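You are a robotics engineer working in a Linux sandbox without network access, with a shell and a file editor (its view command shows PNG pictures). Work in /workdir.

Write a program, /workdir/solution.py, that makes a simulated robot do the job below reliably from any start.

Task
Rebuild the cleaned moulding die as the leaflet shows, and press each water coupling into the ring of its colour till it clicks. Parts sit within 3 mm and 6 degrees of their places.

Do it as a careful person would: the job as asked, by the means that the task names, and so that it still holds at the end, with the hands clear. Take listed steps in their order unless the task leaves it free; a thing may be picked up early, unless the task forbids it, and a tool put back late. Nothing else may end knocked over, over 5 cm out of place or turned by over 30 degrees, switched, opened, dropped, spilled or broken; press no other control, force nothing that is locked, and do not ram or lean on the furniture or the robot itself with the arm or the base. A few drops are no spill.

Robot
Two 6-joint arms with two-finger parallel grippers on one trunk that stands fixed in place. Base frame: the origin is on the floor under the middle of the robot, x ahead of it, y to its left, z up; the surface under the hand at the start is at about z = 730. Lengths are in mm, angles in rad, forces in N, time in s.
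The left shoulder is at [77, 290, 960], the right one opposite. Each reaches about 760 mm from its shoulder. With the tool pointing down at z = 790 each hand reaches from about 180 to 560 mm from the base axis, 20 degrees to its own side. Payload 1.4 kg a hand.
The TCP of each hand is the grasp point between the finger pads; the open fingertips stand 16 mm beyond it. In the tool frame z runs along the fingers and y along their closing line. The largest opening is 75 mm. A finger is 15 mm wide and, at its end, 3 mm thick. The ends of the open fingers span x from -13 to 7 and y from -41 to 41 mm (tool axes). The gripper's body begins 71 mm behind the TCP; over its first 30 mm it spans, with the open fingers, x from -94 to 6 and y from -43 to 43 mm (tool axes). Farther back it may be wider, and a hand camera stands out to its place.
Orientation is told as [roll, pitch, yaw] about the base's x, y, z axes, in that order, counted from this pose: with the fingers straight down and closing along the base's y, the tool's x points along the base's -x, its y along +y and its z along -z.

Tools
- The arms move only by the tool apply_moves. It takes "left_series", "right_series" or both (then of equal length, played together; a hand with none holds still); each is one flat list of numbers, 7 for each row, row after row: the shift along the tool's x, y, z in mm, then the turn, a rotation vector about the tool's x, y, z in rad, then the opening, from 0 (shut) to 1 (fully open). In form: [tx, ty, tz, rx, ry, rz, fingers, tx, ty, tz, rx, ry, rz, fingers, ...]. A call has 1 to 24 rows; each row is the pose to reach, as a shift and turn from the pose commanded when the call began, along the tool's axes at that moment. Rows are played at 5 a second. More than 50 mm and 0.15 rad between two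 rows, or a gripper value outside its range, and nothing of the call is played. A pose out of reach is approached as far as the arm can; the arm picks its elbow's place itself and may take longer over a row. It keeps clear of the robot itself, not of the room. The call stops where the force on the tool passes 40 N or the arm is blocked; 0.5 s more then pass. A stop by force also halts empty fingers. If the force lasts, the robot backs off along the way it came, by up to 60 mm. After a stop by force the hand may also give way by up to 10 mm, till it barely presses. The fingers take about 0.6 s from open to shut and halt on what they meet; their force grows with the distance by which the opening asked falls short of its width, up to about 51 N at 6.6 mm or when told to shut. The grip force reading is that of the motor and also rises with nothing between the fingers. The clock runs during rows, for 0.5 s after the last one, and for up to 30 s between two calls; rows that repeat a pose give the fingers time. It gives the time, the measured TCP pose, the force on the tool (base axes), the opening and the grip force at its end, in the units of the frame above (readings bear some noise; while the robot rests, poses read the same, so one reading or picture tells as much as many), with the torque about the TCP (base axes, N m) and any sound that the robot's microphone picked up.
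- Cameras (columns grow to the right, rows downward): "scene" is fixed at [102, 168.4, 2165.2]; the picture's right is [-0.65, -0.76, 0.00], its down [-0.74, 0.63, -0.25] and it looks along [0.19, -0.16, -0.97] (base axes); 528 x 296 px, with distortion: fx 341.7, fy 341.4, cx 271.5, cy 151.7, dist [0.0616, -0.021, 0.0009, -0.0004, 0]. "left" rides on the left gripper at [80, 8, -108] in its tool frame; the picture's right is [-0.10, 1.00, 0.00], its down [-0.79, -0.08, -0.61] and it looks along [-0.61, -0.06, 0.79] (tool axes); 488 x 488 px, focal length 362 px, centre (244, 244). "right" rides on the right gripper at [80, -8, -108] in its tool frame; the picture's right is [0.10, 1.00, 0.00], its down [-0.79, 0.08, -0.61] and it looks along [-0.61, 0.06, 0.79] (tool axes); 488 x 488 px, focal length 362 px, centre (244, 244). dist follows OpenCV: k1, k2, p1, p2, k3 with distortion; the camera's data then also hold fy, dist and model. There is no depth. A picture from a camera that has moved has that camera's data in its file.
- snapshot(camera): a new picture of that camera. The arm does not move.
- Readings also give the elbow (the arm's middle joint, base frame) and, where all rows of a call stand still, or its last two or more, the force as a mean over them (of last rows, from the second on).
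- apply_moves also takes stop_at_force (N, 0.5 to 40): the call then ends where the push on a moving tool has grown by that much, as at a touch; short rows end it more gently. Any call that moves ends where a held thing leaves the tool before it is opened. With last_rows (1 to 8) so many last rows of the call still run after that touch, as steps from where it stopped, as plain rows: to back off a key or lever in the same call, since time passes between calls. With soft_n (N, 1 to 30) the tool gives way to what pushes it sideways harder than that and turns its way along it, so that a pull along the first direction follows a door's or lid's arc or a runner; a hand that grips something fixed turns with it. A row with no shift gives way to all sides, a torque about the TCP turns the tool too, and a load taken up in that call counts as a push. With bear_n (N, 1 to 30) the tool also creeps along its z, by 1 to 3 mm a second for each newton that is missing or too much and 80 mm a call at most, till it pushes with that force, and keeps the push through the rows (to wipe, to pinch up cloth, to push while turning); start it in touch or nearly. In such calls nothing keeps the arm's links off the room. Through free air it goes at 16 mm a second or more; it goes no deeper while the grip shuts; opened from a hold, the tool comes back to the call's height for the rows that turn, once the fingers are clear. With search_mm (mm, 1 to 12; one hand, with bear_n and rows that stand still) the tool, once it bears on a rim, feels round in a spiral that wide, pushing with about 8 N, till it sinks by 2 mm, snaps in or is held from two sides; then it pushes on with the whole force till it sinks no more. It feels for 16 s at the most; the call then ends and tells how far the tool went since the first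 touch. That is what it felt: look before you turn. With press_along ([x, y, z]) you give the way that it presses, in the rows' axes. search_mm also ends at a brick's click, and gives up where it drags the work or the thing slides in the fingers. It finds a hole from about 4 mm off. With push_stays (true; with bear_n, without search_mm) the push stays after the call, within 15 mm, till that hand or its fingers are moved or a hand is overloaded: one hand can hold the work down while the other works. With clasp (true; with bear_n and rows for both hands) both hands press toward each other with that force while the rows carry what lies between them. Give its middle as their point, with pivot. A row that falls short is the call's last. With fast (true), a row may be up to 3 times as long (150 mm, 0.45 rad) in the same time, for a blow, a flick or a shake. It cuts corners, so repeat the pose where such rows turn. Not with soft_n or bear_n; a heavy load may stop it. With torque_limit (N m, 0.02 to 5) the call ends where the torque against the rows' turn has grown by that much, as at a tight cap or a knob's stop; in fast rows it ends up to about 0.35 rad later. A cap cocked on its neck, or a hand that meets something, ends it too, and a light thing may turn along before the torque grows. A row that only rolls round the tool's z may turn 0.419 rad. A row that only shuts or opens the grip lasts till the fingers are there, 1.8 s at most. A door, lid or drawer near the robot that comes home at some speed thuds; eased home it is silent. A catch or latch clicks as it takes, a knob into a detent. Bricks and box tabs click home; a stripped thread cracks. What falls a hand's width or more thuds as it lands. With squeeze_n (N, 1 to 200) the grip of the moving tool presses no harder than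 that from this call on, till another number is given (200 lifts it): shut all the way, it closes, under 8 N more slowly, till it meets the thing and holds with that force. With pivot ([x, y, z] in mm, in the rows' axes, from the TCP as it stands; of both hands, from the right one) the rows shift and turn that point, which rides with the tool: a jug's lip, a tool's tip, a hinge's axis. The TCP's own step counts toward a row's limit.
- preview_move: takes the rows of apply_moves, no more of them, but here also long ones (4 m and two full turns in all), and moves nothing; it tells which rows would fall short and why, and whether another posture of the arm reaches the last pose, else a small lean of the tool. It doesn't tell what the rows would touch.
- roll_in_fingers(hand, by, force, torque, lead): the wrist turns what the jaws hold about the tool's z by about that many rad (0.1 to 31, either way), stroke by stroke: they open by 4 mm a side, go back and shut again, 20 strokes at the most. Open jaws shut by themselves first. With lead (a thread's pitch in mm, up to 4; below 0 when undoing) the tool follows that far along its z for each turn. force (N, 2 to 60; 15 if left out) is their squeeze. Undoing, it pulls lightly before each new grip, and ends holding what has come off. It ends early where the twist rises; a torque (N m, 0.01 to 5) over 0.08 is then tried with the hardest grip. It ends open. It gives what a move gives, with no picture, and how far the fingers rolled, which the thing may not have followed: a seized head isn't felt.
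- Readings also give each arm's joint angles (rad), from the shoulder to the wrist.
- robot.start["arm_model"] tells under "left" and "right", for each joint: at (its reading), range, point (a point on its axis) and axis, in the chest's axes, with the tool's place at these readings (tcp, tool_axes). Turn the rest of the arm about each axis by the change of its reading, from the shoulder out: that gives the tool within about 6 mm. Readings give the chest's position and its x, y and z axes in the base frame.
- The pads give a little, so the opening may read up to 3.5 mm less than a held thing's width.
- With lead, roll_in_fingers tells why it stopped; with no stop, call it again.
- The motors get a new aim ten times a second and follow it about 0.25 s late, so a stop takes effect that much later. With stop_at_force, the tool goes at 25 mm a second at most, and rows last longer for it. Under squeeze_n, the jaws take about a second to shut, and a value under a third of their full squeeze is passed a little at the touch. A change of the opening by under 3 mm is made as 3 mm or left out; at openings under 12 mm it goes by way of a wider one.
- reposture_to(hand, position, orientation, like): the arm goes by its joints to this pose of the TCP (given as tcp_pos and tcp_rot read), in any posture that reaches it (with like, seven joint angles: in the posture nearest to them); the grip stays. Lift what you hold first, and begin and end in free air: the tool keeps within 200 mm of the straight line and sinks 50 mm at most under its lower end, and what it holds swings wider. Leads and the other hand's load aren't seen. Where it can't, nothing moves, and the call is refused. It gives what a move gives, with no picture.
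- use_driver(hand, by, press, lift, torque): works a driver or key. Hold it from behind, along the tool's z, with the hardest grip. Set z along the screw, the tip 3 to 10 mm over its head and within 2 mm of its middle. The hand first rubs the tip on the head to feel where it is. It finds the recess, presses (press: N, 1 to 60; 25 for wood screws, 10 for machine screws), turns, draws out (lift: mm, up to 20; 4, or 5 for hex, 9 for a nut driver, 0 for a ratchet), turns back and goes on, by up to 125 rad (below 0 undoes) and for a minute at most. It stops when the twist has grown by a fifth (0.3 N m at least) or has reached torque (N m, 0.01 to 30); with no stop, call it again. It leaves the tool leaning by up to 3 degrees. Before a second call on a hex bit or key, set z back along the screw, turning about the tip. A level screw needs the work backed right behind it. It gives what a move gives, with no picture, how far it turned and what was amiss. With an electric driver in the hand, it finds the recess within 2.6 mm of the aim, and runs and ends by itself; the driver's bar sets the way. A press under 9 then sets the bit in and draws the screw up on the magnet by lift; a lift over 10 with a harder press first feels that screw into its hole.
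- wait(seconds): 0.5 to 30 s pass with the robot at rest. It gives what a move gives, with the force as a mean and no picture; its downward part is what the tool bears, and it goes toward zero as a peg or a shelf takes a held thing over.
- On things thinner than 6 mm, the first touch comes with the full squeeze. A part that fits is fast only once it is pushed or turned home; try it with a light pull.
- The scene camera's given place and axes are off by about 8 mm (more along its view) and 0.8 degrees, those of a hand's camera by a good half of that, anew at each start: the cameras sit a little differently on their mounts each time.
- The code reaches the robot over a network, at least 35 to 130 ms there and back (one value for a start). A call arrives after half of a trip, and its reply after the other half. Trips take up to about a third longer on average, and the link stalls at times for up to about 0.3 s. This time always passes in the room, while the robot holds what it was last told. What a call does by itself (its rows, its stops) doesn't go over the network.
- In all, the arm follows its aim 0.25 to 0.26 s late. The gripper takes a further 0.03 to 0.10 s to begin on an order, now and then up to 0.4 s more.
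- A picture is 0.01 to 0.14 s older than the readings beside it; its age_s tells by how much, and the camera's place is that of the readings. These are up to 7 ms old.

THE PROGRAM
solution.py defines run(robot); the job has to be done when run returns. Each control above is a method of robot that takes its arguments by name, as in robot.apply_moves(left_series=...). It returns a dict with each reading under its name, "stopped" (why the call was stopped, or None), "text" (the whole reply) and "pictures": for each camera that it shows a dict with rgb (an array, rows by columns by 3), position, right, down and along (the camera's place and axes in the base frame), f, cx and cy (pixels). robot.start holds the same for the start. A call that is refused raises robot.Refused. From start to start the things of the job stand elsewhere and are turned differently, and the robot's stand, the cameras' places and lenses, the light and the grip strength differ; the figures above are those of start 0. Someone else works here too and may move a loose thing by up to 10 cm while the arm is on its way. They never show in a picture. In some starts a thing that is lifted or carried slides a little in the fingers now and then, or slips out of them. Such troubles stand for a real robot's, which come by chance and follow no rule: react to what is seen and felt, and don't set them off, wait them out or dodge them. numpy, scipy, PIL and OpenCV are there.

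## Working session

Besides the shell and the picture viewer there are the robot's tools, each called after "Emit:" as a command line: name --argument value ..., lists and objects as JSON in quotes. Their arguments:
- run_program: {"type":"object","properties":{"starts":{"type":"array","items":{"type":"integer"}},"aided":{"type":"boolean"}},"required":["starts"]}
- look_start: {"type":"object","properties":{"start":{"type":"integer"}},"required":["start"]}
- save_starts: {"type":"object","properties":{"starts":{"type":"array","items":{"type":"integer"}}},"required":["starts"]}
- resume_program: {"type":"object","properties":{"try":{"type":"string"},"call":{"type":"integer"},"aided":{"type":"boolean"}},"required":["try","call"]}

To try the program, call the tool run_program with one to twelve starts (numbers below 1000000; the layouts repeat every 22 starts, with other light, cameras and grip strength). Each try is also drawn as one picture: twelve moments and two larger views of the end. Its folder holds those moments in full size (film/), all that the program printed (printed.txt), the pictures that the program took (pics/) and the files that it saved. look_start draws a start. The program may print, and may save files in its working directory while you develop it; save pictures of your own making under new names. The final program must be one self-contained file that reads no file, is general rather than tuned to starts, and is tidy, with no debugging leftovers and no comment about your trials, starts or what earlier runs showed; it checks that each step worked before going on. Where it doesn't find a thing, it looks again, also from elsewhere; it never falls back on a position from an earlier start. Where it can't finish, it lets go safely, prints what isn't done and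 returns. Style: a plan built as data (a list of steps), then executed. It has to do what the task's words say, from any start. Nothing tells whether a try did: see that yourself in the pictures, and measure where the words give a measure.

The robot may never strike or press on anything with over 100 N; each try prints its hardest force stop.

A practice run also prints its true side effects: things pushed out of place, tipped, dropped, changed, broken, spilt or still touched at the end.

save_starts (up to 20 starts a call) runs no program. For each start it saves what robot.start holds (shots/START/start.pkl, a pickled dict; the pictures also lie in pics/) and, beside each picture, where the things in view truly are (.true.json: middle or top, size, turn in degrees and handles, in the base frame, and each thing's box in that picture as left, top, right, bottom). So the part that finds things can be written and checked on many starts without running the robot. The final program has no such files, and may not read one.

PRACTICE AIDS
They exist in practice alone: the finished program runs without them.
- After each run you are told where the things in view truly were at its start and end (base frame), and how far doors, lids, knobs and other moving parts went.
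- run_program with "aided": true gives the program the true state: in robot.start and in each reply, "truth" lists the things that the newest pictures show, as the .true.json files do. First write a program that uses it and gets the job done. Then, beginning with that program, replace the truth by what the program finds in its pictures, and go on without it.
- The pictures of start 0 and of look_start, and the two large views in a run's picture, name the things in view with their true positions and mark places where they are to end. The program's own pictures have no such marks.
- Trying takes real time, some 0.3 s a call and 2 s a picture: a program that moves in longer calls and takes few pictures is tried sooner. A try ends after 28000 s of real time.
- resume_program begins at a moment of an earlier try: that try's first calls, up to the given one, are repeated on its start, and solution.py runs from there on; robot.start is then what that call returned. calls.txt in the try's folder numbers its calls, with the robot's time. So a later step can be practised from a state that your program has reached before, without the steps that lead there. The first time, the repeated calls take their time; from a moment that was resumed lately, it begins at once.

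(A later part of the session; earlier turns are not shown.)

```bash
cd /workdir; cat src/a_geom.py src/b_arm.py src/d_bench.py src/d_parts.py src/e_hand.py
```

```text
import contextlib
import functools
import itertools
from collections import Counter
from dataclasses import dataclass

import cv2
import numpy as np
from scipy.optimize import least_squares
from scipy.spatial.transform import Rotation

# ----------------------------------------------------------------- geometry
# Frames are 4 x 4 matrices; most helpers also take stacks of them.

EX, EY, EZ = np.eye(3)
DOWN = np.diag([-1.0, 1.0, -1.0])


def norm(v):
    return np.linalg.norm(v, axis=-1)


def unit(v):
    v = np.asarray(v, float)
    return v / np.maximum(norm(v), 1e-12)[..., None]


def cross(a, b):
    a, b = np.asarray(a), np.asarray(b)
    return a[..., [1, 2, 0]] * b[..., [2, 0, 1]] - a[..., [2, 0, 1]] * b[..., [1, 2, 0]]


def wrap(angle, period=2 * np.pi):
    return (angle + period / 2) % period - period / 2


def turn(w):
    """Rotation matrix of a rotation vector."""
    w = np.asarray(w, float)
    if w.ndim == 1:
        return cv2.Rodrigues(w)[0]
    return Rotation.from_rotvec(w.reshape(-1, 3)).as_matrix().reshape(w.shape + (3,))


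def about(axis, angle):
    return turn(np.asarray(angle, float)[..., None] * axis)


def turn_of(R):
    """Rotation vector of a rotation matrix."""
    return Rotation.from_matrix(R).as_rotvec()


def frame(R=np.eye(3), p=(0, 0, 0)):
    R, p = np.asarray(R), np.asarray(p)
    T = np.zeros(np.broadcast_shapes(R.shape[:-2], p.shape[:-1]) + (4, 4))
    T[..., :3, :3], T[..., :3, 3], T[..., 3, 3] = R, p, 1
    return T


def inv(T):
    R = np.swapaxes(T[..., :3, :3], -1, -2)
    return frame(R, -(R @ T[..., :3, 3:])[..., 0])


def apply(T, points):
    """Points given in T's axes, in outer axes."""
    points = np.asarray(points, float)
    offset = T[..., :3, 3] if T.ndim == 2 or points.ndim == 1 else T[..., None, :3, 3]
    return points @ np.swapaxes(T[..., :3, :3], -1, -2) + offset


def nudged(T, x):
    """T shifted by x[:3] and turned by x[3:] about its own origin, both in outer axes."""
    return frame(turn(x[..., 3:6]) @ T[..., :3, :3], T[..., :3, 3] + x[..., :3])


def shifted(T, d):
    return frame(T[..., :3, :3], T[..., :3, 3] + d)


def difference(A, B):
    """The nudge that takes B to A."""
    spin = turn_of(A[..., :3, :3] @ np.swapaxes(B[..., :3, :3], -1, -2))
    return np.concatenate([A[..., :3, 3] - B[..., :3, 3], spin], -1)


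def nearest_rotation(M):
    u, _, v = np.linalg.svd(M)
    return u @ v


def swing(a, b):
    """The least rotation that takes direction a to direction b."""
    axis = cross(a, b)
    return about(unit(axis) if norm(axis) > 1e-9 else unit(cross(a, [0.3, 0.9, 0.1])), np.arctan2(norm(axis), a @ b))


def tool_axes(heading, lean=0.0, roll=0.0):
    """Fingers down, the camera looking along heading; lean swings the fingertips forward."""
    return about(EZ, heading) @ about(-EY, lean) @ about(EX, roll) @ DOWN


def combinations(*ranges):
    """Every combination of the values, as one flat array for each range."""
    return [a.ravel() for a in np.meshgrid(*ranges, indexing="ij")]


# --------------------------------------------------------------- kinematics

JOINTS = [0, 1, 3, 4, 5, 6]
STIFFNESS = np.array([80.0, 80.0, 80.0, 10.0, 10.0, 10.0])     # N m / rad
OPENING = 75.0


class Chain:
    """An arm as its motors read it, in the base frame."""

    def __init__(self, start, side):
        model = start["arm_model"][side]
        chest = frame(nearest_rotation(np.array(start["chest axes"], float).T), start["chest position"])
        self.at = np.array(model["at"])[JOINTS]
        self.low, self.high = np.array(model["range"])[JOINTS].T
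        self.points = apply(chest, np.array(model["point"])[JOINTS])
        self.axes = unit(np.array(model["axis"])[JOINTS]) @ chest[:3, :3].T
        self.tool = chest @ frame(nearest_rotation(np.array(model["tool_axes"]).T), model["tcp"])
        tool, points, axes = self.links(np.array([0, 0, np.pi / 2, np.pi / 2, np.pi / 2, 0]))
        self.sign = -np.sign(axes[0, 2])
        self.shoulder = np.r_[points[0, :2], points[1, 2]]
        self.offset, self.upper = points[1, 0] - points[0, 0], points[2, 2] - points[1, 2]
        forearm = points[3] - points[2]
        self.fore, self.crook = norm(forearm), np.arctan2(forearm[2], forearm[0])
        self.drop = points[3, 2] - points[4, 2]
        self.wrist = apply(inv(tool), points[3] - self.drop * EZ)

    def links(self, q):
        """The tool's frame, and a point and a direction for each joint's axis."""
        T, points, axes = frame(p=0 * q[..., :3]), [], []
        for i, (point, axis) in enumerate(zip(self.points, self.axes)):
            points.append(apply(T, point))
            axes.append(T[..., :3, :3] @ axis)
            R = T[..., :3, :3] @ about(axis, q[..., i] - self.at[i])
            T = frame(R, points[-1] - R @ point)
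        return T @ self.tool, np.stack(points, -2), np.stack(axes, -2)

    def forward(self, q):
        return self.links(q)[0]

    def jacobian(self, q):
        T, points, axes = self.links(q)
        return np.vstack([cross(axes, T[:3, 3] - points).T, axes.T])

    def give(self, q, point):
        """How far (rad) the joints give under a newton that hangs on a point of the tool."""
        T, points, axes = self.links(q)
        return cross(axes, apply(T, point)[..., None, :] - points)[..., 2] * 1e-3 / STIFFNESS

    def inverse(self, T):
        """Joint angles for a tool frame (elbow up); out of reach the elbow comes out stretched."""
        wrist = apply(T, self.wrist) - self.shoulder
        azimuth = np.arctan2(wrist[..., 1], wrist[..., 0])
        M = about(-EZ, azimuth) @ T[..., :3, :3] @ DOWN
        pitch, side = np.arctan2(M[..., 0, 2], M[..., 2, 2]), -np.arcsin(np.clip(M[..., 1, 2], -1, 1))
        out = norm(wrist[..., :2]) - self.offset + self.drop * np.sin(pitch)
        up = wrist[..., 2] + self.drop * np.cos(pitch)
        bend = (out ** 2 + up ** 2 - self.upper ** 2 - self.fore ** 2) / (2 * self.upper * self.fore)
        bend = np.arccos(np.clip(bend, -1, 1))
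        lift = np.arctan2(out, up) - np.arctan2(self.fore * np.sin(bend), self.upper + self.fore * np.cos(bend))
        elbow = bend + self.crook
        return np.stack([-self.sign * azimuth, lift, elbow, pitch + np.pi - lift - elbow,
                         np.pi / 2 + self.sign * side, self.sign * np.arctan2(M[..., 1, 0], M[..., 1, 1])], -1)

    def margin(self, q):
        """How far (rad) a posture is from the nearest end of a joint or from a stretched elbow."""
        ends = np.minimum(q - self.low, self.high - q).min(-1)
        return np.minimum(ends, (q[..., 2] - self.crook - 0.3) / 2)

    def weight_torques(self, q):
        """Rough gravity torques (N m); they bend the joints beyond what the motors read."""
        T, points, axes = self.links(q)
        weights = np.array([0, 1.5, 1.0, 0.5, 0.4, 0.7])[:, None] * 9.81e-3
        middles = np.concatenate([(points[..., :-1, :] + points[..., 1:, :]) / 2, apply(T, [[-35, 0, -100]])], -2)
        outer = np.triu(np.ones((6, 6)))
        return (cross(outer @ (weights * middles) - outer @ weights * points, -EZ) * axes).sum(-1)


class Calibration:
    """Where tool and camera truly are for given joint readings, learnt from pictures of the die.

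    Unknowns: joint offsets, the place of the arm's foot, the camera's mount, sag and play.
    The readings are zeroed at a middle pose, so joint offsets do not shift the tool there.
    """

    SPREAD = np.r_[0.01, 0.015, 0.015, 0.1, 0.04, 0.05, 25, 25, 4, 0.012, 0.015, 0.03, [6.0] * 3, [0.007] * 3,
                   1e-4, 0.001, 0.003, 0.007, 0.01, 0.003, [0.0012] * 6]

    def __init__(self, chain, mount, base):
        self.chain, self.nominal, self.base = chain, mount, base
        middle = chain.inverse(frame(DOWN, [390, chain.shoulder[1], 790]))
        self.zeroing = chain.jacobian(middle)[:3]
        self.x = np.zeros(len(self.SPREAD))
        self.samples, self.mounts = [], []
        self.local = np.eye(4)      # what the latest picture adds to the model, for the moves that follow it

    def foot(self, x):
        middle = frame(p=self.chain.points[0])
        return self.base @ nudged(middle, x[6:12]) @ inv(middle)

    def mount(self, x=None):
        return nudged(self.nominal, (self.x if x is None else x)[12:18])

    def model(self, q, trend, torques, x):
        bent = q + x[:6] + x[18:24] * torques + x[24:30] * trend
        return self.foot(x) @ shifted(self.chain.forward(bent), -self.zeroing @ x[:6])

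    def tool(self, q, trend=0.0):
        return self.local @ self.model(q, trend, self.chain.weight_torques(q), self.x)

    def joints(self, tool):
        """The readings at which the tool truly stands at this frame."""
        true = inv(self.local @ self.foot(self.x)) @ tool
        q = self.chain.inverse(shifted(true, self.zeroing @ self.x[:6])) - self.x[:6]
        return q - self.x[18:24] * self.chain.weight_torques(q)

    def margin(self, tool):
        """The joints' room (rad) at this frame: both the true angles and the readings need it."""
        true = inv(self.foot(self.x)) @ tool
        read = self.chain.inverse(shifted(true, self.zeroing @ self.x[:6])) - self.x[:6]
        return np.minimum(self.chain.margin(self.chain.inverse(true)), self.chain.margin(read))

    def learn(self, q, trend, camera, covariance):
        """Adds a measured camera frame with the covariance of its nudge."""
        slack = np.eye(6)
        slack[:3, 3:] = -np.cross(np.eye(3), 150 * camera[:3, 2]).T
        noise = covariance + slack @ np.diag([0.35] * 3 + [0.0013] * 3) ** 2 @ slack.T
        self.samples.append((q, trend, camera, np.linalg.inv(np.linalg.cholesky(noise))))
        self.fit()

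    def learn_mount(self, mount, covariance):
        """Adds a measured frame of the camera on the tool."""
        noise = covariance + np.diag([0.15] * 3 + [0.001] * 3) ** 2
        self.mounts.append((mount, np.linalg.inv(np.linalg.cholesky(noise))))
        self.fit()

    def fit(self):
        q, trend, cameras, whiten = (np.array(column) for column in zip(*self.samples))
        torques = self.chain.weight_torques(q)

        def misfit(z):
            x = z * self.SPREAD
            misses = whiten @ difference(self.model(q, trend, torques, x) @ self.mount(x), cameras)[..., None]
            rows = np.concatenate([misses.ravel()] + [w @ difference(self.mount(x), m) for m, w in self.mounts])
            return np.r_[rows / (1 + (rows / 4) ** 2) ** 0.25, z]

        self.x = least_squares(misfit, self.x / self.SPREAD, max_nfev=15, ftol=1e-4).x * self.SPREAD


# ------------------------------------------------------- the die and its bench
# The world frame is the die's: origin in the middle of its top, x towards the rings, z up.

BENCH_HEIGHT = 730.0
MAT, TABLE = -35.0, -43.0
RINGS = [("blue", 58, 60), ("red", 58, 20), ("red", 58, -20), ("blue", 58, -60)]
PILLAR_HOLES = [(x, y, 9.3 if x < 0 < y else 7.2) for x in (56, -56) for y in (108, -108)]
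LABEL = (-61, -54)
LEAFLET_TILT = np.radians(60.3)


def standing(shape, x, y, z, name=""):
    return Thing(shape, frame(p=[x, y, z + shape.height / 2]), name)


DIE = standing(Box((160, 260, 35), "grey"), 0, 0, MAT)
BOARD = standing(Box((319, 840, 8), "mat"), -30, 0, TABLE)
STICKER = standing(Box((16, 114, 0.2), "white"), -178, 0, MAT)
RACKS = [standing(Box((86, 146, 16), "white", [(x, y, 3.7) for x in (-30, 30) for y in (-60, 0, 60)]), 20, 290, MAT),
         standing(Box((27, 177, 13), "white", [(0, y, 4.4) for y in (-75, -25, 25, 75)]), -20, -285, MAT),
         standing(Box((30, 30, 19), "white", [(0, 0, 5.9)]), -105, -215, MAT)]
RACKS += [standing(Box((2 * r + 18, 2 * r + 18, 21), "white", [(0, 0, r - 0.1)]), 60, y, MAT)
          for y, r in ((-210, 7), (-260, 7), (-310, 9), (-360, 7))]


def die_outline(filled=()):
    """The edges on the die's top, but for those of the places that are filled."""
    marks = [((0, y), rectangle(0, y, 0, 45, 45)) for y in (-60, 0, 60)]
    marks += [((0, y), rectangle(0, y, 0, 33, 19, 4)) for y in (-108, 108)]
    marks += [((x, y), circle(x, y, 0, r)) for x, y, r in PILLAR_HOLES]
    marks += [((-54, 0), circle(-54, 0, 0, 6.3))]
    free = [edge for at, edge in marks if all(norm(np.subtract(at, f[:2])) > 8 for f in filled)]
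    rings = [circle(x + 0.2, y, 0, 11.25, 20) for _, x, y in RINGS]
    return joined([rectangle(0, 0, 0, 160, 260), rectangle(*LABEL, 0, 18, 48)] + rings + free)


def top_edges(thing):
    x, y, z = thing.middle + thing.shape.half[2] * EZ
    rim = rectangle(x, y, z, *2 * thing.shape.half[:2], 6 + thing.shape.reach / 60)
    return joined([rim] + [circle(x + dx, y + dy, z, r, 12) for dx, dy, r in thing.shape.holes])


def landmarks(filled=()):
    return joined([die_outline(filled)] + [top_edges(thing) for thing in RACKS + [BOARD]])


def pin(length, colour):
    return Turned([(0, 2.3, colour), (1.8, 3.6, colour), (15, 3.6, colour), (15, 6, colour), (length - 4, 6, colour),
                   (length, 4.5, colour)])


def pillar(r):
    return Turned([(0, r - 1.5, "grey"), (1.6, r - 0.15, "grey"), (20, r - 0.15, "grey"), (20, r + 3.4, "grey"),
                   (24, r + 3.4, "grey"), (24, r + 1, "grey"), (66, r + 1, "grey"), (72, r - 1.5, "grey")])


def coupling(colour):
    return Turned([(0, 3, "brass"), (1.5, 4.2, "brass"), (12, 4.2, colour), (12, 8.4, colour), (28, 8.4, "brass"),
                   (28, 4.5, "brass"), (34, 4.5, "brass"), (34, 5.5, "brass"), (37, 5.5, "brass"), (38, 4.5, "brass")], 2.5)


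def insert(colour):
    return Box((44, 44, 30), colour, [(-12, 0, 4.1), (12, 0, 4.1)], 1.8)


SPRUE = Turned([(0, 4.5, "brass"), (1.3, 5.6, "brass"), (18, 5.6, "brass"), (18, 14, "brass"), (30, 14, "brass"),
                (31, 13.3, "brass")], 2.6)

# In the order in which they are easiest to tell from everything else.
SHAPES = {"copper insert": insert("copper"), "brass insert": insert("brass"), "steel insert": insert("grey"),
          "lock block": Box((31.5, 17.5, 29.8), "black", (), 1.9), "sprue bush": SPRUE,
          "blue water coupling": coupling("blue"), "red water coupling": coupling("red"),
          "guide pillar": pillar(7), "thick guide pillar": pillar(9),
          "tall core pin": pin(47, "black"), "short core pin": pin(33, "grey")}


def weight(shape):
    """Roughly, in newtons."""
    if isinstance(shape, Box):
        return 8e-5 * np.prod(2 * shape.half)
    return 8e-5 * np.pi * np.diff(shape.z) @ (shape.r[1:] * shape.r[:-1])


# ------------------------------------------------------------------ the hand
# In tool axes; y is counted outwards from the pad.

FINGER_EDGE = np.array([[6.7, 24.1, -54.3], [6.7, 6.9, -13.4], [6.7, 3.7, 4.7], [6.7, 2.0, 13.6], [5.5, -0.2, 14.1],
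                        [-4.6, -0.25, 14.0], [-17.8, -0.05, 0.4], [-31.0, 0.2, -19.1], [-42.0, 0.0, -44.3]])
FINGER_TIP, FINGER_FRONT = 15.5, 7.0


def finger_back(z):
    """How far the blade of a finger spreads away from the camera."""
    return np.interp(z, [-44, -39, -28, 0, FINGER_TIP], [-95, -70, -50, -19, -4.5])


def finger_points():
    points = []
    for z in (FINGER_TIP, 10, 3, -6, -17, -28, -39, -44, -55):
        thickness = np.interp(z, [-54, -13, 0, FINGER_TIP], [25, 7.5, 5.2, 3])
        for x in steps(finger_back(z), FINGER_FRONT, np.interp(z, [-44, 3], [15, 6])):
            points += [[x, y, z] for y in (0, thickness)]
    return np.array(points)


FINGER = finger_points()
PALM = np.column_stack(combinations(steps(-104, 14, 15), steps(-55, 55, 14), [-58]))
WRIST = np.column_stack(combinations([-110, -44, 22], [-65, 0, 65], [-110, -180, -250]))


def both_fingers(points, gap):
    return [(points + [0, gap / 2, 0]) * [1, side, 1] for side in (-1, 1)]


def body_points(mount):
    """Points on the outside of the gripper's body and its camera."""
    camera = apply(mount, np.column_stack(combinations([-16, 0, 16], [-16, 0, 16], [4, -28])))
    stalk = np.column_stack(combinations(steps(10, 80, 12), [-12, 12], [-118]))
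    return np.vstack([PALM, WRIST, camera, stalk])


def hand_points(gap, mount):
    return np.vstack(both_fingers(FINGER, gap) + [body_points(mount)])


def finger_outline():
    edge = joined([line(a, b, 1.5) for a, b in zip(FINGER_EDGE, FINGER_EDGE[1:])])
    points, tangents = (column[edge[0][:, 2] > -36] for column in edge)
    return np.vstack(both_fingers(points, OPENING)), np.vstack(both_fingers(tangents, 0))


def hand_cover(gap, front_only):
    """Patches, in tool axes, that together cover what the hand hides from its camera.

    Only the fingers' fronts can hide a part that is between them.
    """
    front = [[FINGER_FRONT, 0, z] for z in (14.3, -54)]
    tip, root = np.vstack([FINGER_EDGE[1:5], front]), np.vstack([FINGER_EDGE[:2], front[1], [7, 0, -13.4]])
    base = [[7, 26, -54], [7, 26, -75], [7, 0, -75], [7, 0, -54], [-20, 0, -75]]
    patches = [tip, root] + ([] if front_only else [np.vstack([FINGER_EDGE[4:], [[-42, 0, -70]], front]), base])
    rail = np.column_stack(combinations([-20, 14], [-70, 70], [-64, -85]))
    return [side for patch in patches for side in both_fingers(np.array(patch), gap)] + [rail]
```

```bash
cd /workdir; cat src/i_look.py src/j_grips.py src/k_bench.py
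```

```text
# ---------------------------------------------------------- where to look from

def viewpoints(arm, targets, distances, heights, leans=(-0.25, 0.0, 0.25, 0.5), rolls=(0.0,), room=25):
    """Tool frames in reach and clear of things that put one of the targets before the fingertips."""
    targets = np.atleast_2d(targets)
    index, distance, yaw, lean, roll = combinations(np.arange(len(targets)), distances, np.linspace(-1.5, 1.5, 9), leans, rolls)
    axes, mount = tool_axes(arm.radial(targets[index]) + yaw, lean, roll), arm.cal.mount()
    spot = mount[:3, 3] + distance[:, None] * (mount[:3, :3] @ unit([0, -0.28, 1]))
    tools = frame(axes, targets[index] - (axes @ spot[..., None])[..., 0])
    tools = tools[arm.can_reach(tools, 0.1)]
    return tools[heights.headroom(apply(tools, hand_points(OPENING, mount)[::3])) > room]


def sight(arm, tools, points, heights):
    """For each frame and point: how sharply the camera would see it, and from which direction."""
    cameras = tools @ arm.cal.mount()
    local = apply(inv(cameras), points)
    rays = cameras[:, None, :3, 3] - points
    sharp = (sample(arm.lens.free(arm.cal.mount(), OPENING), arm.lens.project(local * [1.08, 1.08, 1])) > 0) * (local[..., 2] > 60)
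    rays, distance = unit(rays), norm(rays)
    for along in (6, 14, 24, 36, 50, 70, 95):
        passing = points + along * rays
        sharp = sharp * (passing[..., 2] > heights.at(passing))
    return sharp * np.clip(rays[..., 2] * 2.5 - 0.5, 0, 1) * 250 / np.maximum(distance, 200), rays


def tour(arm, tools, points, heights, count, earlier=()):
    """Yields frames, one after the other, that add most to seeing the points from many sides."""
    sharp, rays = sight(arm, tools, points, heights)
    worth = sharp.copy()

    def discount(seen, directions):
        alike = np.exp(((rays * directions).sum(-1) - 1) / 0.09)
        worth[:] *= 1 - np.minimum(seen, 1) * (0.35 + 0.6 * alike)

    for view in earlier:
        discount(view.sees(points) * 250 / norm(view.eye - points), unit(view.eye - points))
    for _ in range(min(count, len(tools))):
        travel = np.abs(arm.cal.joints(tools) - arm.posture).max(1)
        best = np.argmax(worth.sum(1) * (1 - 0.06 * travel))
        yield tools[best]
        discount(sharp[best], rays[best])
        worth[best] = 0


# --------------------------------------------------------- choosing the grips
# Risks are rough numbers that add up; 1 is about as bad as two more moves of a part.

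class Grips:
    """Ways to hold a part: its frames in tool axes, each with its width and its risk."""

    def __init__(self, poses, widths, risks):
        self.poses, self.widths, self.risks = np.asarray(poses), np.asarray(widths), np.asarray(risks)


def held_poses(shape):
    """Frames of a shape between the fingers."""
    swings = about(EY, np.arange(48) * np.pi / 24)
    if isinstance(shape, Box):
        faces = np.concatenate([about(EZ, [0, np.pi / 2]), about(EX, [np.pi / 2, -np.pi / 2])])
        k, face, x, z = combinations(np.arange(0, 48, 2), np.arange(4), np.arange(-7, 10, 4), np.arange(6, 23, 2.5))
        return frame(swings[k] @ DOWN @ faces[face], np.c_[x, 0 * x, z])
    depths = np.array([11.5, 10, 8, 4.5])
    k, level, z = combinations(np.arange(-18, 19), steps(3 - shape.half[2], shape.half[2] - 2, 3.5), depths)
    sideways = frame(swings[k] @ DOWN, np.c_[0 * z + 0.5, 0 * z, z]) @ frame(p=-level[:, None] * EZ)
    endways = [frame(turn(side * EX * np.pi / 2), [0.5, 0, z]) for side in (-1, 1) for z in depths]
    return np.concatenate([sideways, endways])


@functools.cache
def grips_of(shape):
    """The grips in which the pads bear well on a shape."""
    skin, found = shape.skin(1.3 if isinstance(shape, Turned) else 2.5), []
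    for pose in held_poses(shape):
        x, y, z = (points := apply(pose, skin)).T
        between = (x < FINGER_FRONT + 1.5) & (z < FINGER_TIP + 1.5) & (x > finger_back(z) - 1.5)
        width = 2 * np.abs(y[between]).max(initial=0)
        bite = np.min([6.7 - x, 14.1 - z, x + np.minimum(12 - z / 2, 9), z + 15], 0)
        touched = (np.abs(y) > width / 2 - 0.3) & (bite > 0)
        if touched.sum() > 3 and width < 60 and z.min() > -45:
            span = norm(points[touched].std(0) * [1, 0, 1])
            offset = points[touched].mean(0) * [1, 0, 1] - pose[:3, 3]
            risk = (2.5 * np.exp(-min(bite[touched].max(), 5.5) / 1.3) + 1.5 * np.exp(-span / 1.3)
                    + 0.03 * norm(cross(offset, pose[:3, 2])) + 0.004 * norm(offset))
            if risk < 0.9:
                found.append((pose, width, risk))
    return Grips(*zip(*found))


def levelled(pose):
    """A round part's pose, spun so that its y axis is level."""
    axis = pose[:3, 2]
    side = unit(cross(EZ, axis) if abs(axis[2]) < 0.9999 else cross(axis, EX))
    return frame(np.c_[cross(side, axis), side, axis], pose[:3, 3])


class Place:
    """Where a part rests, depth mm deep in a hole, and the poses in which a hand may have it there.

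    From a slack hole a part may be let go aslant: it rights itself.
    """

    def __init__(self, shape, pose, depth=0.0, risk=0.0, spins=48, slack=False):
        self.shape, self.pose, self.depth, self.slack = shape, pose, depth, slack
        self.mouth = pose[2, 3] - shape.half[2] + depth
        origin, spins = (pose, 2) if isinstance(shape, Box) else (levelled(pose), spins)
        spin, tilt = combinations(np.arange(spins) * 2 * np.pi / spins, [0, 0.13, 0.26] if slack else [0])
        mouth = frame(p=(depth - shape.half[2]) * EZ)
        aslant = shifted(mouth @ frame(about(EY, tilt)), shape.half[0] * tilt[:, None] * EZ) @ inv(mouth)
        self.poses, self.risks, self.exact = origin @ frame(about(EZ, spin)) @ aslant, risk + 1.2 * tilt, tilt == 0

    def putting(self, grips):
        """What putting a part here adds to the risk; a leaning hand's camera sees a tight hole badly."""
        lean = np.arccos(np.clip(-slants(self.poses, grips)[2], -1, 1))
        tight = self.depth > 0 and not self.slack
        return self.risks[:, None] + (np.where(lean < 0.7, 2.5 * np.maximum(lean - 0.3, 0), np.inf) if tight else 0 * lean)


class Room:
    """What a hand has to keep clear of: fixed things, and loose ones, which fall at a touch."""

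    RADII = (0, 2, 4, 7, 11)
    WEIGHTS = np.array([0.1, 0.35, 0.12, 0.04, 0.0, 1.0, 1.3, 0.6, 0.2, 0.05])
    SOFTNESS = np.repeat([1.0, 2.5], 5)

    def __init__(self, fixed, loose):
        self.heights = fixed.plus(loose)
        maps = fixed, Heights(np.full_like(fixed.cells, 3 * TABLE)).plus(loose)
        self.cells = np.stack([heights.grown(r).cells.ravel() for heights in maps for r in self.RADII], -1)

    def headroom(self, tools, points):
        """For each frame and each map: how far the lowest of the points is above what stands near it."""
        rows = np.float32(shifted(tools, np.r_[0.5 - Heights.CORNER, 0])[:, :3].transpose(1, 2, 0))
        x, y, z = np.float32(np.c_[points, np.ones(len(points))]) @ rows
        under = self.cells.take(x.astype(np.int32) * np.int32(Heights.SIZE[1]) + y.astype(np.int32), 0, mode="clip")
        return np.subtract(z[..., None], under, out=under).min(0)

    def risk(self, headroom):
        risk = np.exp(-np.maximum(headroom, 0) / self.SOFTNESS) @ self.WEIGHTS
        return np.where(headroom[..., [0, 5]].min(-1) < 0, np.inf, risk)


def way_out(tools):
    """The direction nearest to straight up in which the open fingers slide off a part."""
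    closing = tools[..., :3, 1]
    return unit(EZ - closing * closing[..., 2:])


def slants(poses, grips):
    """For each pose of a part and each grip: how steeply the tool's x, y and z axes rise."""
    return [poses[:, 2, :3] @ grips.poses[:, axis, :3].T for axis in range(3)]


def rate(arm, poses, grips, room, plays=(5,)):
    """For each pose of a part and each grip: the risk of having the hand there, and the best play of the fingers."""
    risks, best_play = np.full((2, len(poses), len(grips.poses)), np.inf)
    back, roll, up = slants(poses, grips)
    pairs, body = np.argwhere((up < -0.36) & (np.abs(roll) < 0.45) & (back < 0.6)), body_points(arm.cal.mount())
    for chunk in np.array_split(pairs, len(pairs) // 2000 + 1):
        tools = poses[chunk[:, 0]] @ inv(grips.poses[chunk[:, 1]])
        keep = room.headroom(tools, np.vstack([[0, 0, 12], body[::7] - 4 * EZ]))[:, 0] > 0
        keep[keep] = arm.can_reach(tools[keep], 0.03)
        keep[keep] = arm.can_reach(shifted(tools[keep], 45 * EZ), 0.02)
        (i, k), tools = chunk[keep].T, tools[keep]

        def fingers(play, lift=0):
            aside, above = tools[:, :3, 1] * (grips.widths[k, None] / 2 + play), lift * way_out(tools)
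            return np.minimum(*[room.headroom(shifted(tools, side * aside + above), FINGER * [1, side, 1])
                                for side in (-1, 1)])

        shut, lifts = room.headroom(tools, body) - 4, [0]
        if len(plays) > 1:
            shut, lifts = np.minimum(shut, fingers(0)), [0, 15]
        options = [room.risk(np.min([shut] + [fingers(play, lift) for lift in lifts], 0)) + 2 * np.exp(-play / 1.6)
                   for play in plays]
        posture = 0.6 * np.exp((0.03 - arm.cal.margin(tools)) / 0.06) + 0.6 * (1 + up[i, k]) + 2 * roll[i, k] ** 2
        risks[i, k], best_play[i, k] = np.min(options, 0) + posture, np.array(plays)[np.argmin(options, 0)]
    return risks, best_play


def resting_turns(shape):
    """The ways in which a shape may be laid down between two grips."""
    if isinstance(shape, Turned):
        return turn(EY * np.pi / 2)[None]
    return np.concatenate([about(EX, np.arange(3) * np.pi / 2), turn(EY * np.pi / 2)[None]])


def stages(shape, things):
    """Free places where a part can wait: on the mat before the die, or in a hole."""
    x, y, heading, k = combinations([-165, -125], np.arange(-150, 151, 60), np.arange(24) * np.pi / 12,
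                                    np.arange(len(resting_turns(shape))))
    poses = frame(about(EZ, heading) @ resting_turns(shape)[k], np.c_[x, y, 0 * x])
    poses = shifted(poses, (MAT - apply(poses, shape.corners)[..., 2].min(1))[:, None] * EZ)
    places = [Place(shape, pose, risk=0.1, spins=2) for pose in poses]
    if isinstance(shape, Turned):
        stem = shape.z[shape.r.argmax()] + shape.half[2]
        places += [Place(shape, frame(p=[-150, y, MAT + shape.half[2]]), risk=0.8, spins=24) for y in range(-150, 151, 60)]
        places += [Place(shape, pose, min(stem, 12), 0.3, 24) for pose in racked(shape)]
        places += [Place(shape, frame(p=[x, y, shape.half[2] - stem]), stem, 0.1, 24, slack=True)
                   for x, y, r in PILLAR_HOLES if shape.r[1] + 1.5 < r < shape.r.max() - 1]
    return [place for place in places if all(thing.distance(place.pose[:3, 3]) > shape.half[0] + 22 for thing in things)]


class Move:
    """One carry of a part: by which arm, in which grip, from which frame of the tool and to which place."""

    def __init__(self, arm, held, width, play, tool, place, risk):
        self.arm, self.held, self.width, self.play = arm, held, width, play
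        self.tool, self.place, self.risk = tool, place, risk


CARRY = 0.5


def first_move(arms, part, goals, between, room):
    """The first of the least risky series of carries that brings a part to one of the goals, or None."""
    grips, start, places = grips_of(part.shape), Place(part.shape, part.pose), goals + between
    poses, extra, exact = joined([(place.poses, place.putting(grips), place.exact) for place in places])
    firsts = np.cumsum([0] + [len(place.poses) for place in places[:-1]])
    picks = [rate(arm, start.poses, grips, room, (3, 5.5, 9)) for arm in arms]
    takes, puts = [], []
    for arm in arms:
        risks = rate(arm, poses, grips, room)[0]
        takes.append(np.minimum.reduceat(np.where(exact[:, None], risks, np.inf), firsts) + grips.risks + CARRY)
        puts.append(np.minimum.reduceat(risks + extra, firsts))
    takes, puts = np.array(takes), np.array(puts)
    rest = np.r_[np.zeros(len(goals)), np.full(len(between), np.inf)]
    for _ in range(3):
        rest = np.minimum(rest, (takes + (puts + rest[:, None]).min(1, keepdims=True)).min((0, 2)))
    onward = puts + rest[:, None]
    total = np.array([risks for risks, _ in picks]) + (onward.min(1) + grips.risks + CARRY)[:, None]
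    a, i, k = np.unravel_index(total.argmin(), total.shape)
    if np.isinf(total[a, i, k]):
        return None
    return Move(arms[a], grips.poses[k], grips.widths[k], picks[a][1][i, k], start.poses[i] @ inv(grips.poses[k]),
                places[onward[a, :, k].argmin()], total[a, i, k])


# ------------------------------------------------------ keeping track of things

class Bench:
    """What is known of the things on the bench."""

    def __init__(self, names):
        self.names, self.furniture, self.loose, self.fitted = names, [], [], []
        self.ground = Heights.table().plus([BOARD, DIE] + RACKS)

    def things(self, without=None):
        return [DIE] + RACKS + self.furniture + [part for part in self.loose + self.fitted if part is not without]

    def heights(self, without=None):
        return self.ground.plus([part for part in self.loose + self.fitted if part is not without])

    def room(self, without=None):
        return Room(self.ground.plus(self.fitted), [part for part in self.loose if part is not without])

    def missing(self):
        """The names of the parts whose places are not known."""
        return list((Counter(self.names) - Counter(part.name for part in self.loose + self.fitted)).elements())

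    def search(self, views, low, high, lost=None):
        """Checks the loose parts in a region against new views, and seeks those that are missing."""
        for part in [part for part in self.loose if (low < part.middle[:2]).all() and (part.middle[:2] < high).all()]:
            others, trial = self.things(part), Thing(part.shape, part.pose)
            count, share, _ = fit_thing(trial, best_views(views, part, others, 5), others, (3, 2), [1, 1, 1, 0.02, 0.02, 0.04])
            if 0 < share < 0.45 and count / share > 80:
                self.loose.remove(part)
        if self.missing():
            search = Search(views, self.things(), low, high)
            self.loose += [part for part in search.find(self.missing(), lost) if part.merit > 0.5]

    def align(self, view, roughly, blockers):
        """Sets a view's camera right by the landmarks in it: (points matched, covariance)."""
        guess = view.camera
        reaches, spread = ((8, 6, 4, 3, 2, 2), (3.0, 0.01)) if roughly else ((3, 2, 2), (0.7, 0.002))
        count, share, covariance = align_camera(view, landmarks([part.middle for part in self.fitted]), reaches, spread, blockers)
        if count > 60 and share > 0.55:
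            return count, covariance
        view.camera = guess
        return 0, None

    def look(self, arm, load=None):
        """Takes a picture, and corrects the arm's calibration by it."""
        arm.cal.local = np.eye(4)
        view, blockers = arm.look(), self.things(load and load.part)
        if load:
            self.align(view, True, blockers + [Thing(load.part.shape, arm.tool @ load.held)])
        else:
            count, covariance = self.align(view, True, blockers)
            if count:
                arm.cal.learn(*view.readings, view.camera, covariance)
            if count < 150:
                view.camera = arm.tool @ arm.cal.mount()
                self.align(view, False, blockers)
        arm.cal.local = view.camera @ inv(arm.tool @ arm.cal.mount())
        return view

    def confirm(self, part, view, place=None):
        """Whether a view shows a loose part about where it should be; if so, its pose is set right."""
        if place and place.depth and not place.slack:
            turns, shifts, spread = np.eye(3)[None], steps(-1, place.depth, 0.7)[:, None] * EZ, [0.4, 0.4, 2, 0.01, 0.01, 0.02]
        else:
            upright = isinstance(part.shape, Turned) and part.pose[2, 2] > 0.995
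            x, y = combinations(steps(-7, 7, 1), steps(-7, 7, 1))
            turns, shifts = about(EZ, [0] if upright else steps(-0.3, 0.3, 0.075)), np.c_[x, y, 0 * x]
            spread = [4, 4, 0.4, 0.012, 0.012, 0.1]
        seen, share = max(two_fits(part, view, self.things(part), turns, shifts, spread), key=lambda fit: fit[1])
        if share > 0.55:
            part.pose = seen
        return share > 0.55

    def accept(self, name, seat):
        """Whether a part of this name sits at a seat; it then counts as fitted."""
        for part in self.loose:
            off = part.middle - seat.pose[:3, 3]
            if part.name == name and norm(off[:2]) < 2.2 and off[2] < 2 and part.pose[2, 2] > 0.996:
                self.loose.remove(part)
                self.fitted.append(part)
                part.pose = shifted(part.pose, -off[2] * EZ)
                return True
        return False


def two_fits(thing, view, others, turns, shifts, spread):
    """A fit from the thing's pose, and one from the best of a scan: each (pose, share of edges seen)."""
    fits = []
    for pose in (thing.pose, scan(thing, [view], others, turns, shifts)):
        trial = Thing(thing.shape, pose)
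        count, share, _ = fit_thing(trial, [view], others, (5, 4, 3, 2, 2), spread)
        fits.append((trial.pose, share * min(1, count / 30)))
    return fits


class Load:
    """A part in a hand: its frame in tool axes, and the width at which it is held."""

    def __init__(self, part, held, width):
        self.part, self.held, self.width = part, held, width

    @property
    def points(self):
        return apply(self.held, self.part.shape.skin(6.0))

    @property
    def tip(self):
        return apply(self.held, -self.part.shape.half[2] * EZ)

    def measure(self, arm, view):
        """Corrects how the part sits between the fingers, as far as a view shows it clearly."""
        mount = arm.cal.mount()
        close = View(view.rgb, arm.lens, mount, arm.lens.free(mount, arm.gap, True))
        across = unit(cross(EY, self.held[:3, 3] - close.eye))
        near, far = two_fits(Thing(self.part.shape, self.held), close, [], about(EY, steps(-0.3, 0.3, 0.05)),
                             steps(-7, 7, 0.7)[:, None] * across, [0.6, 0.4, 0.6, 0.005, 0.012, 0.005])
        held, share = far if far[1] > max(near[1] + 0.15, 0.62) else near
        if share > 0.58:
            self.held = held
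```

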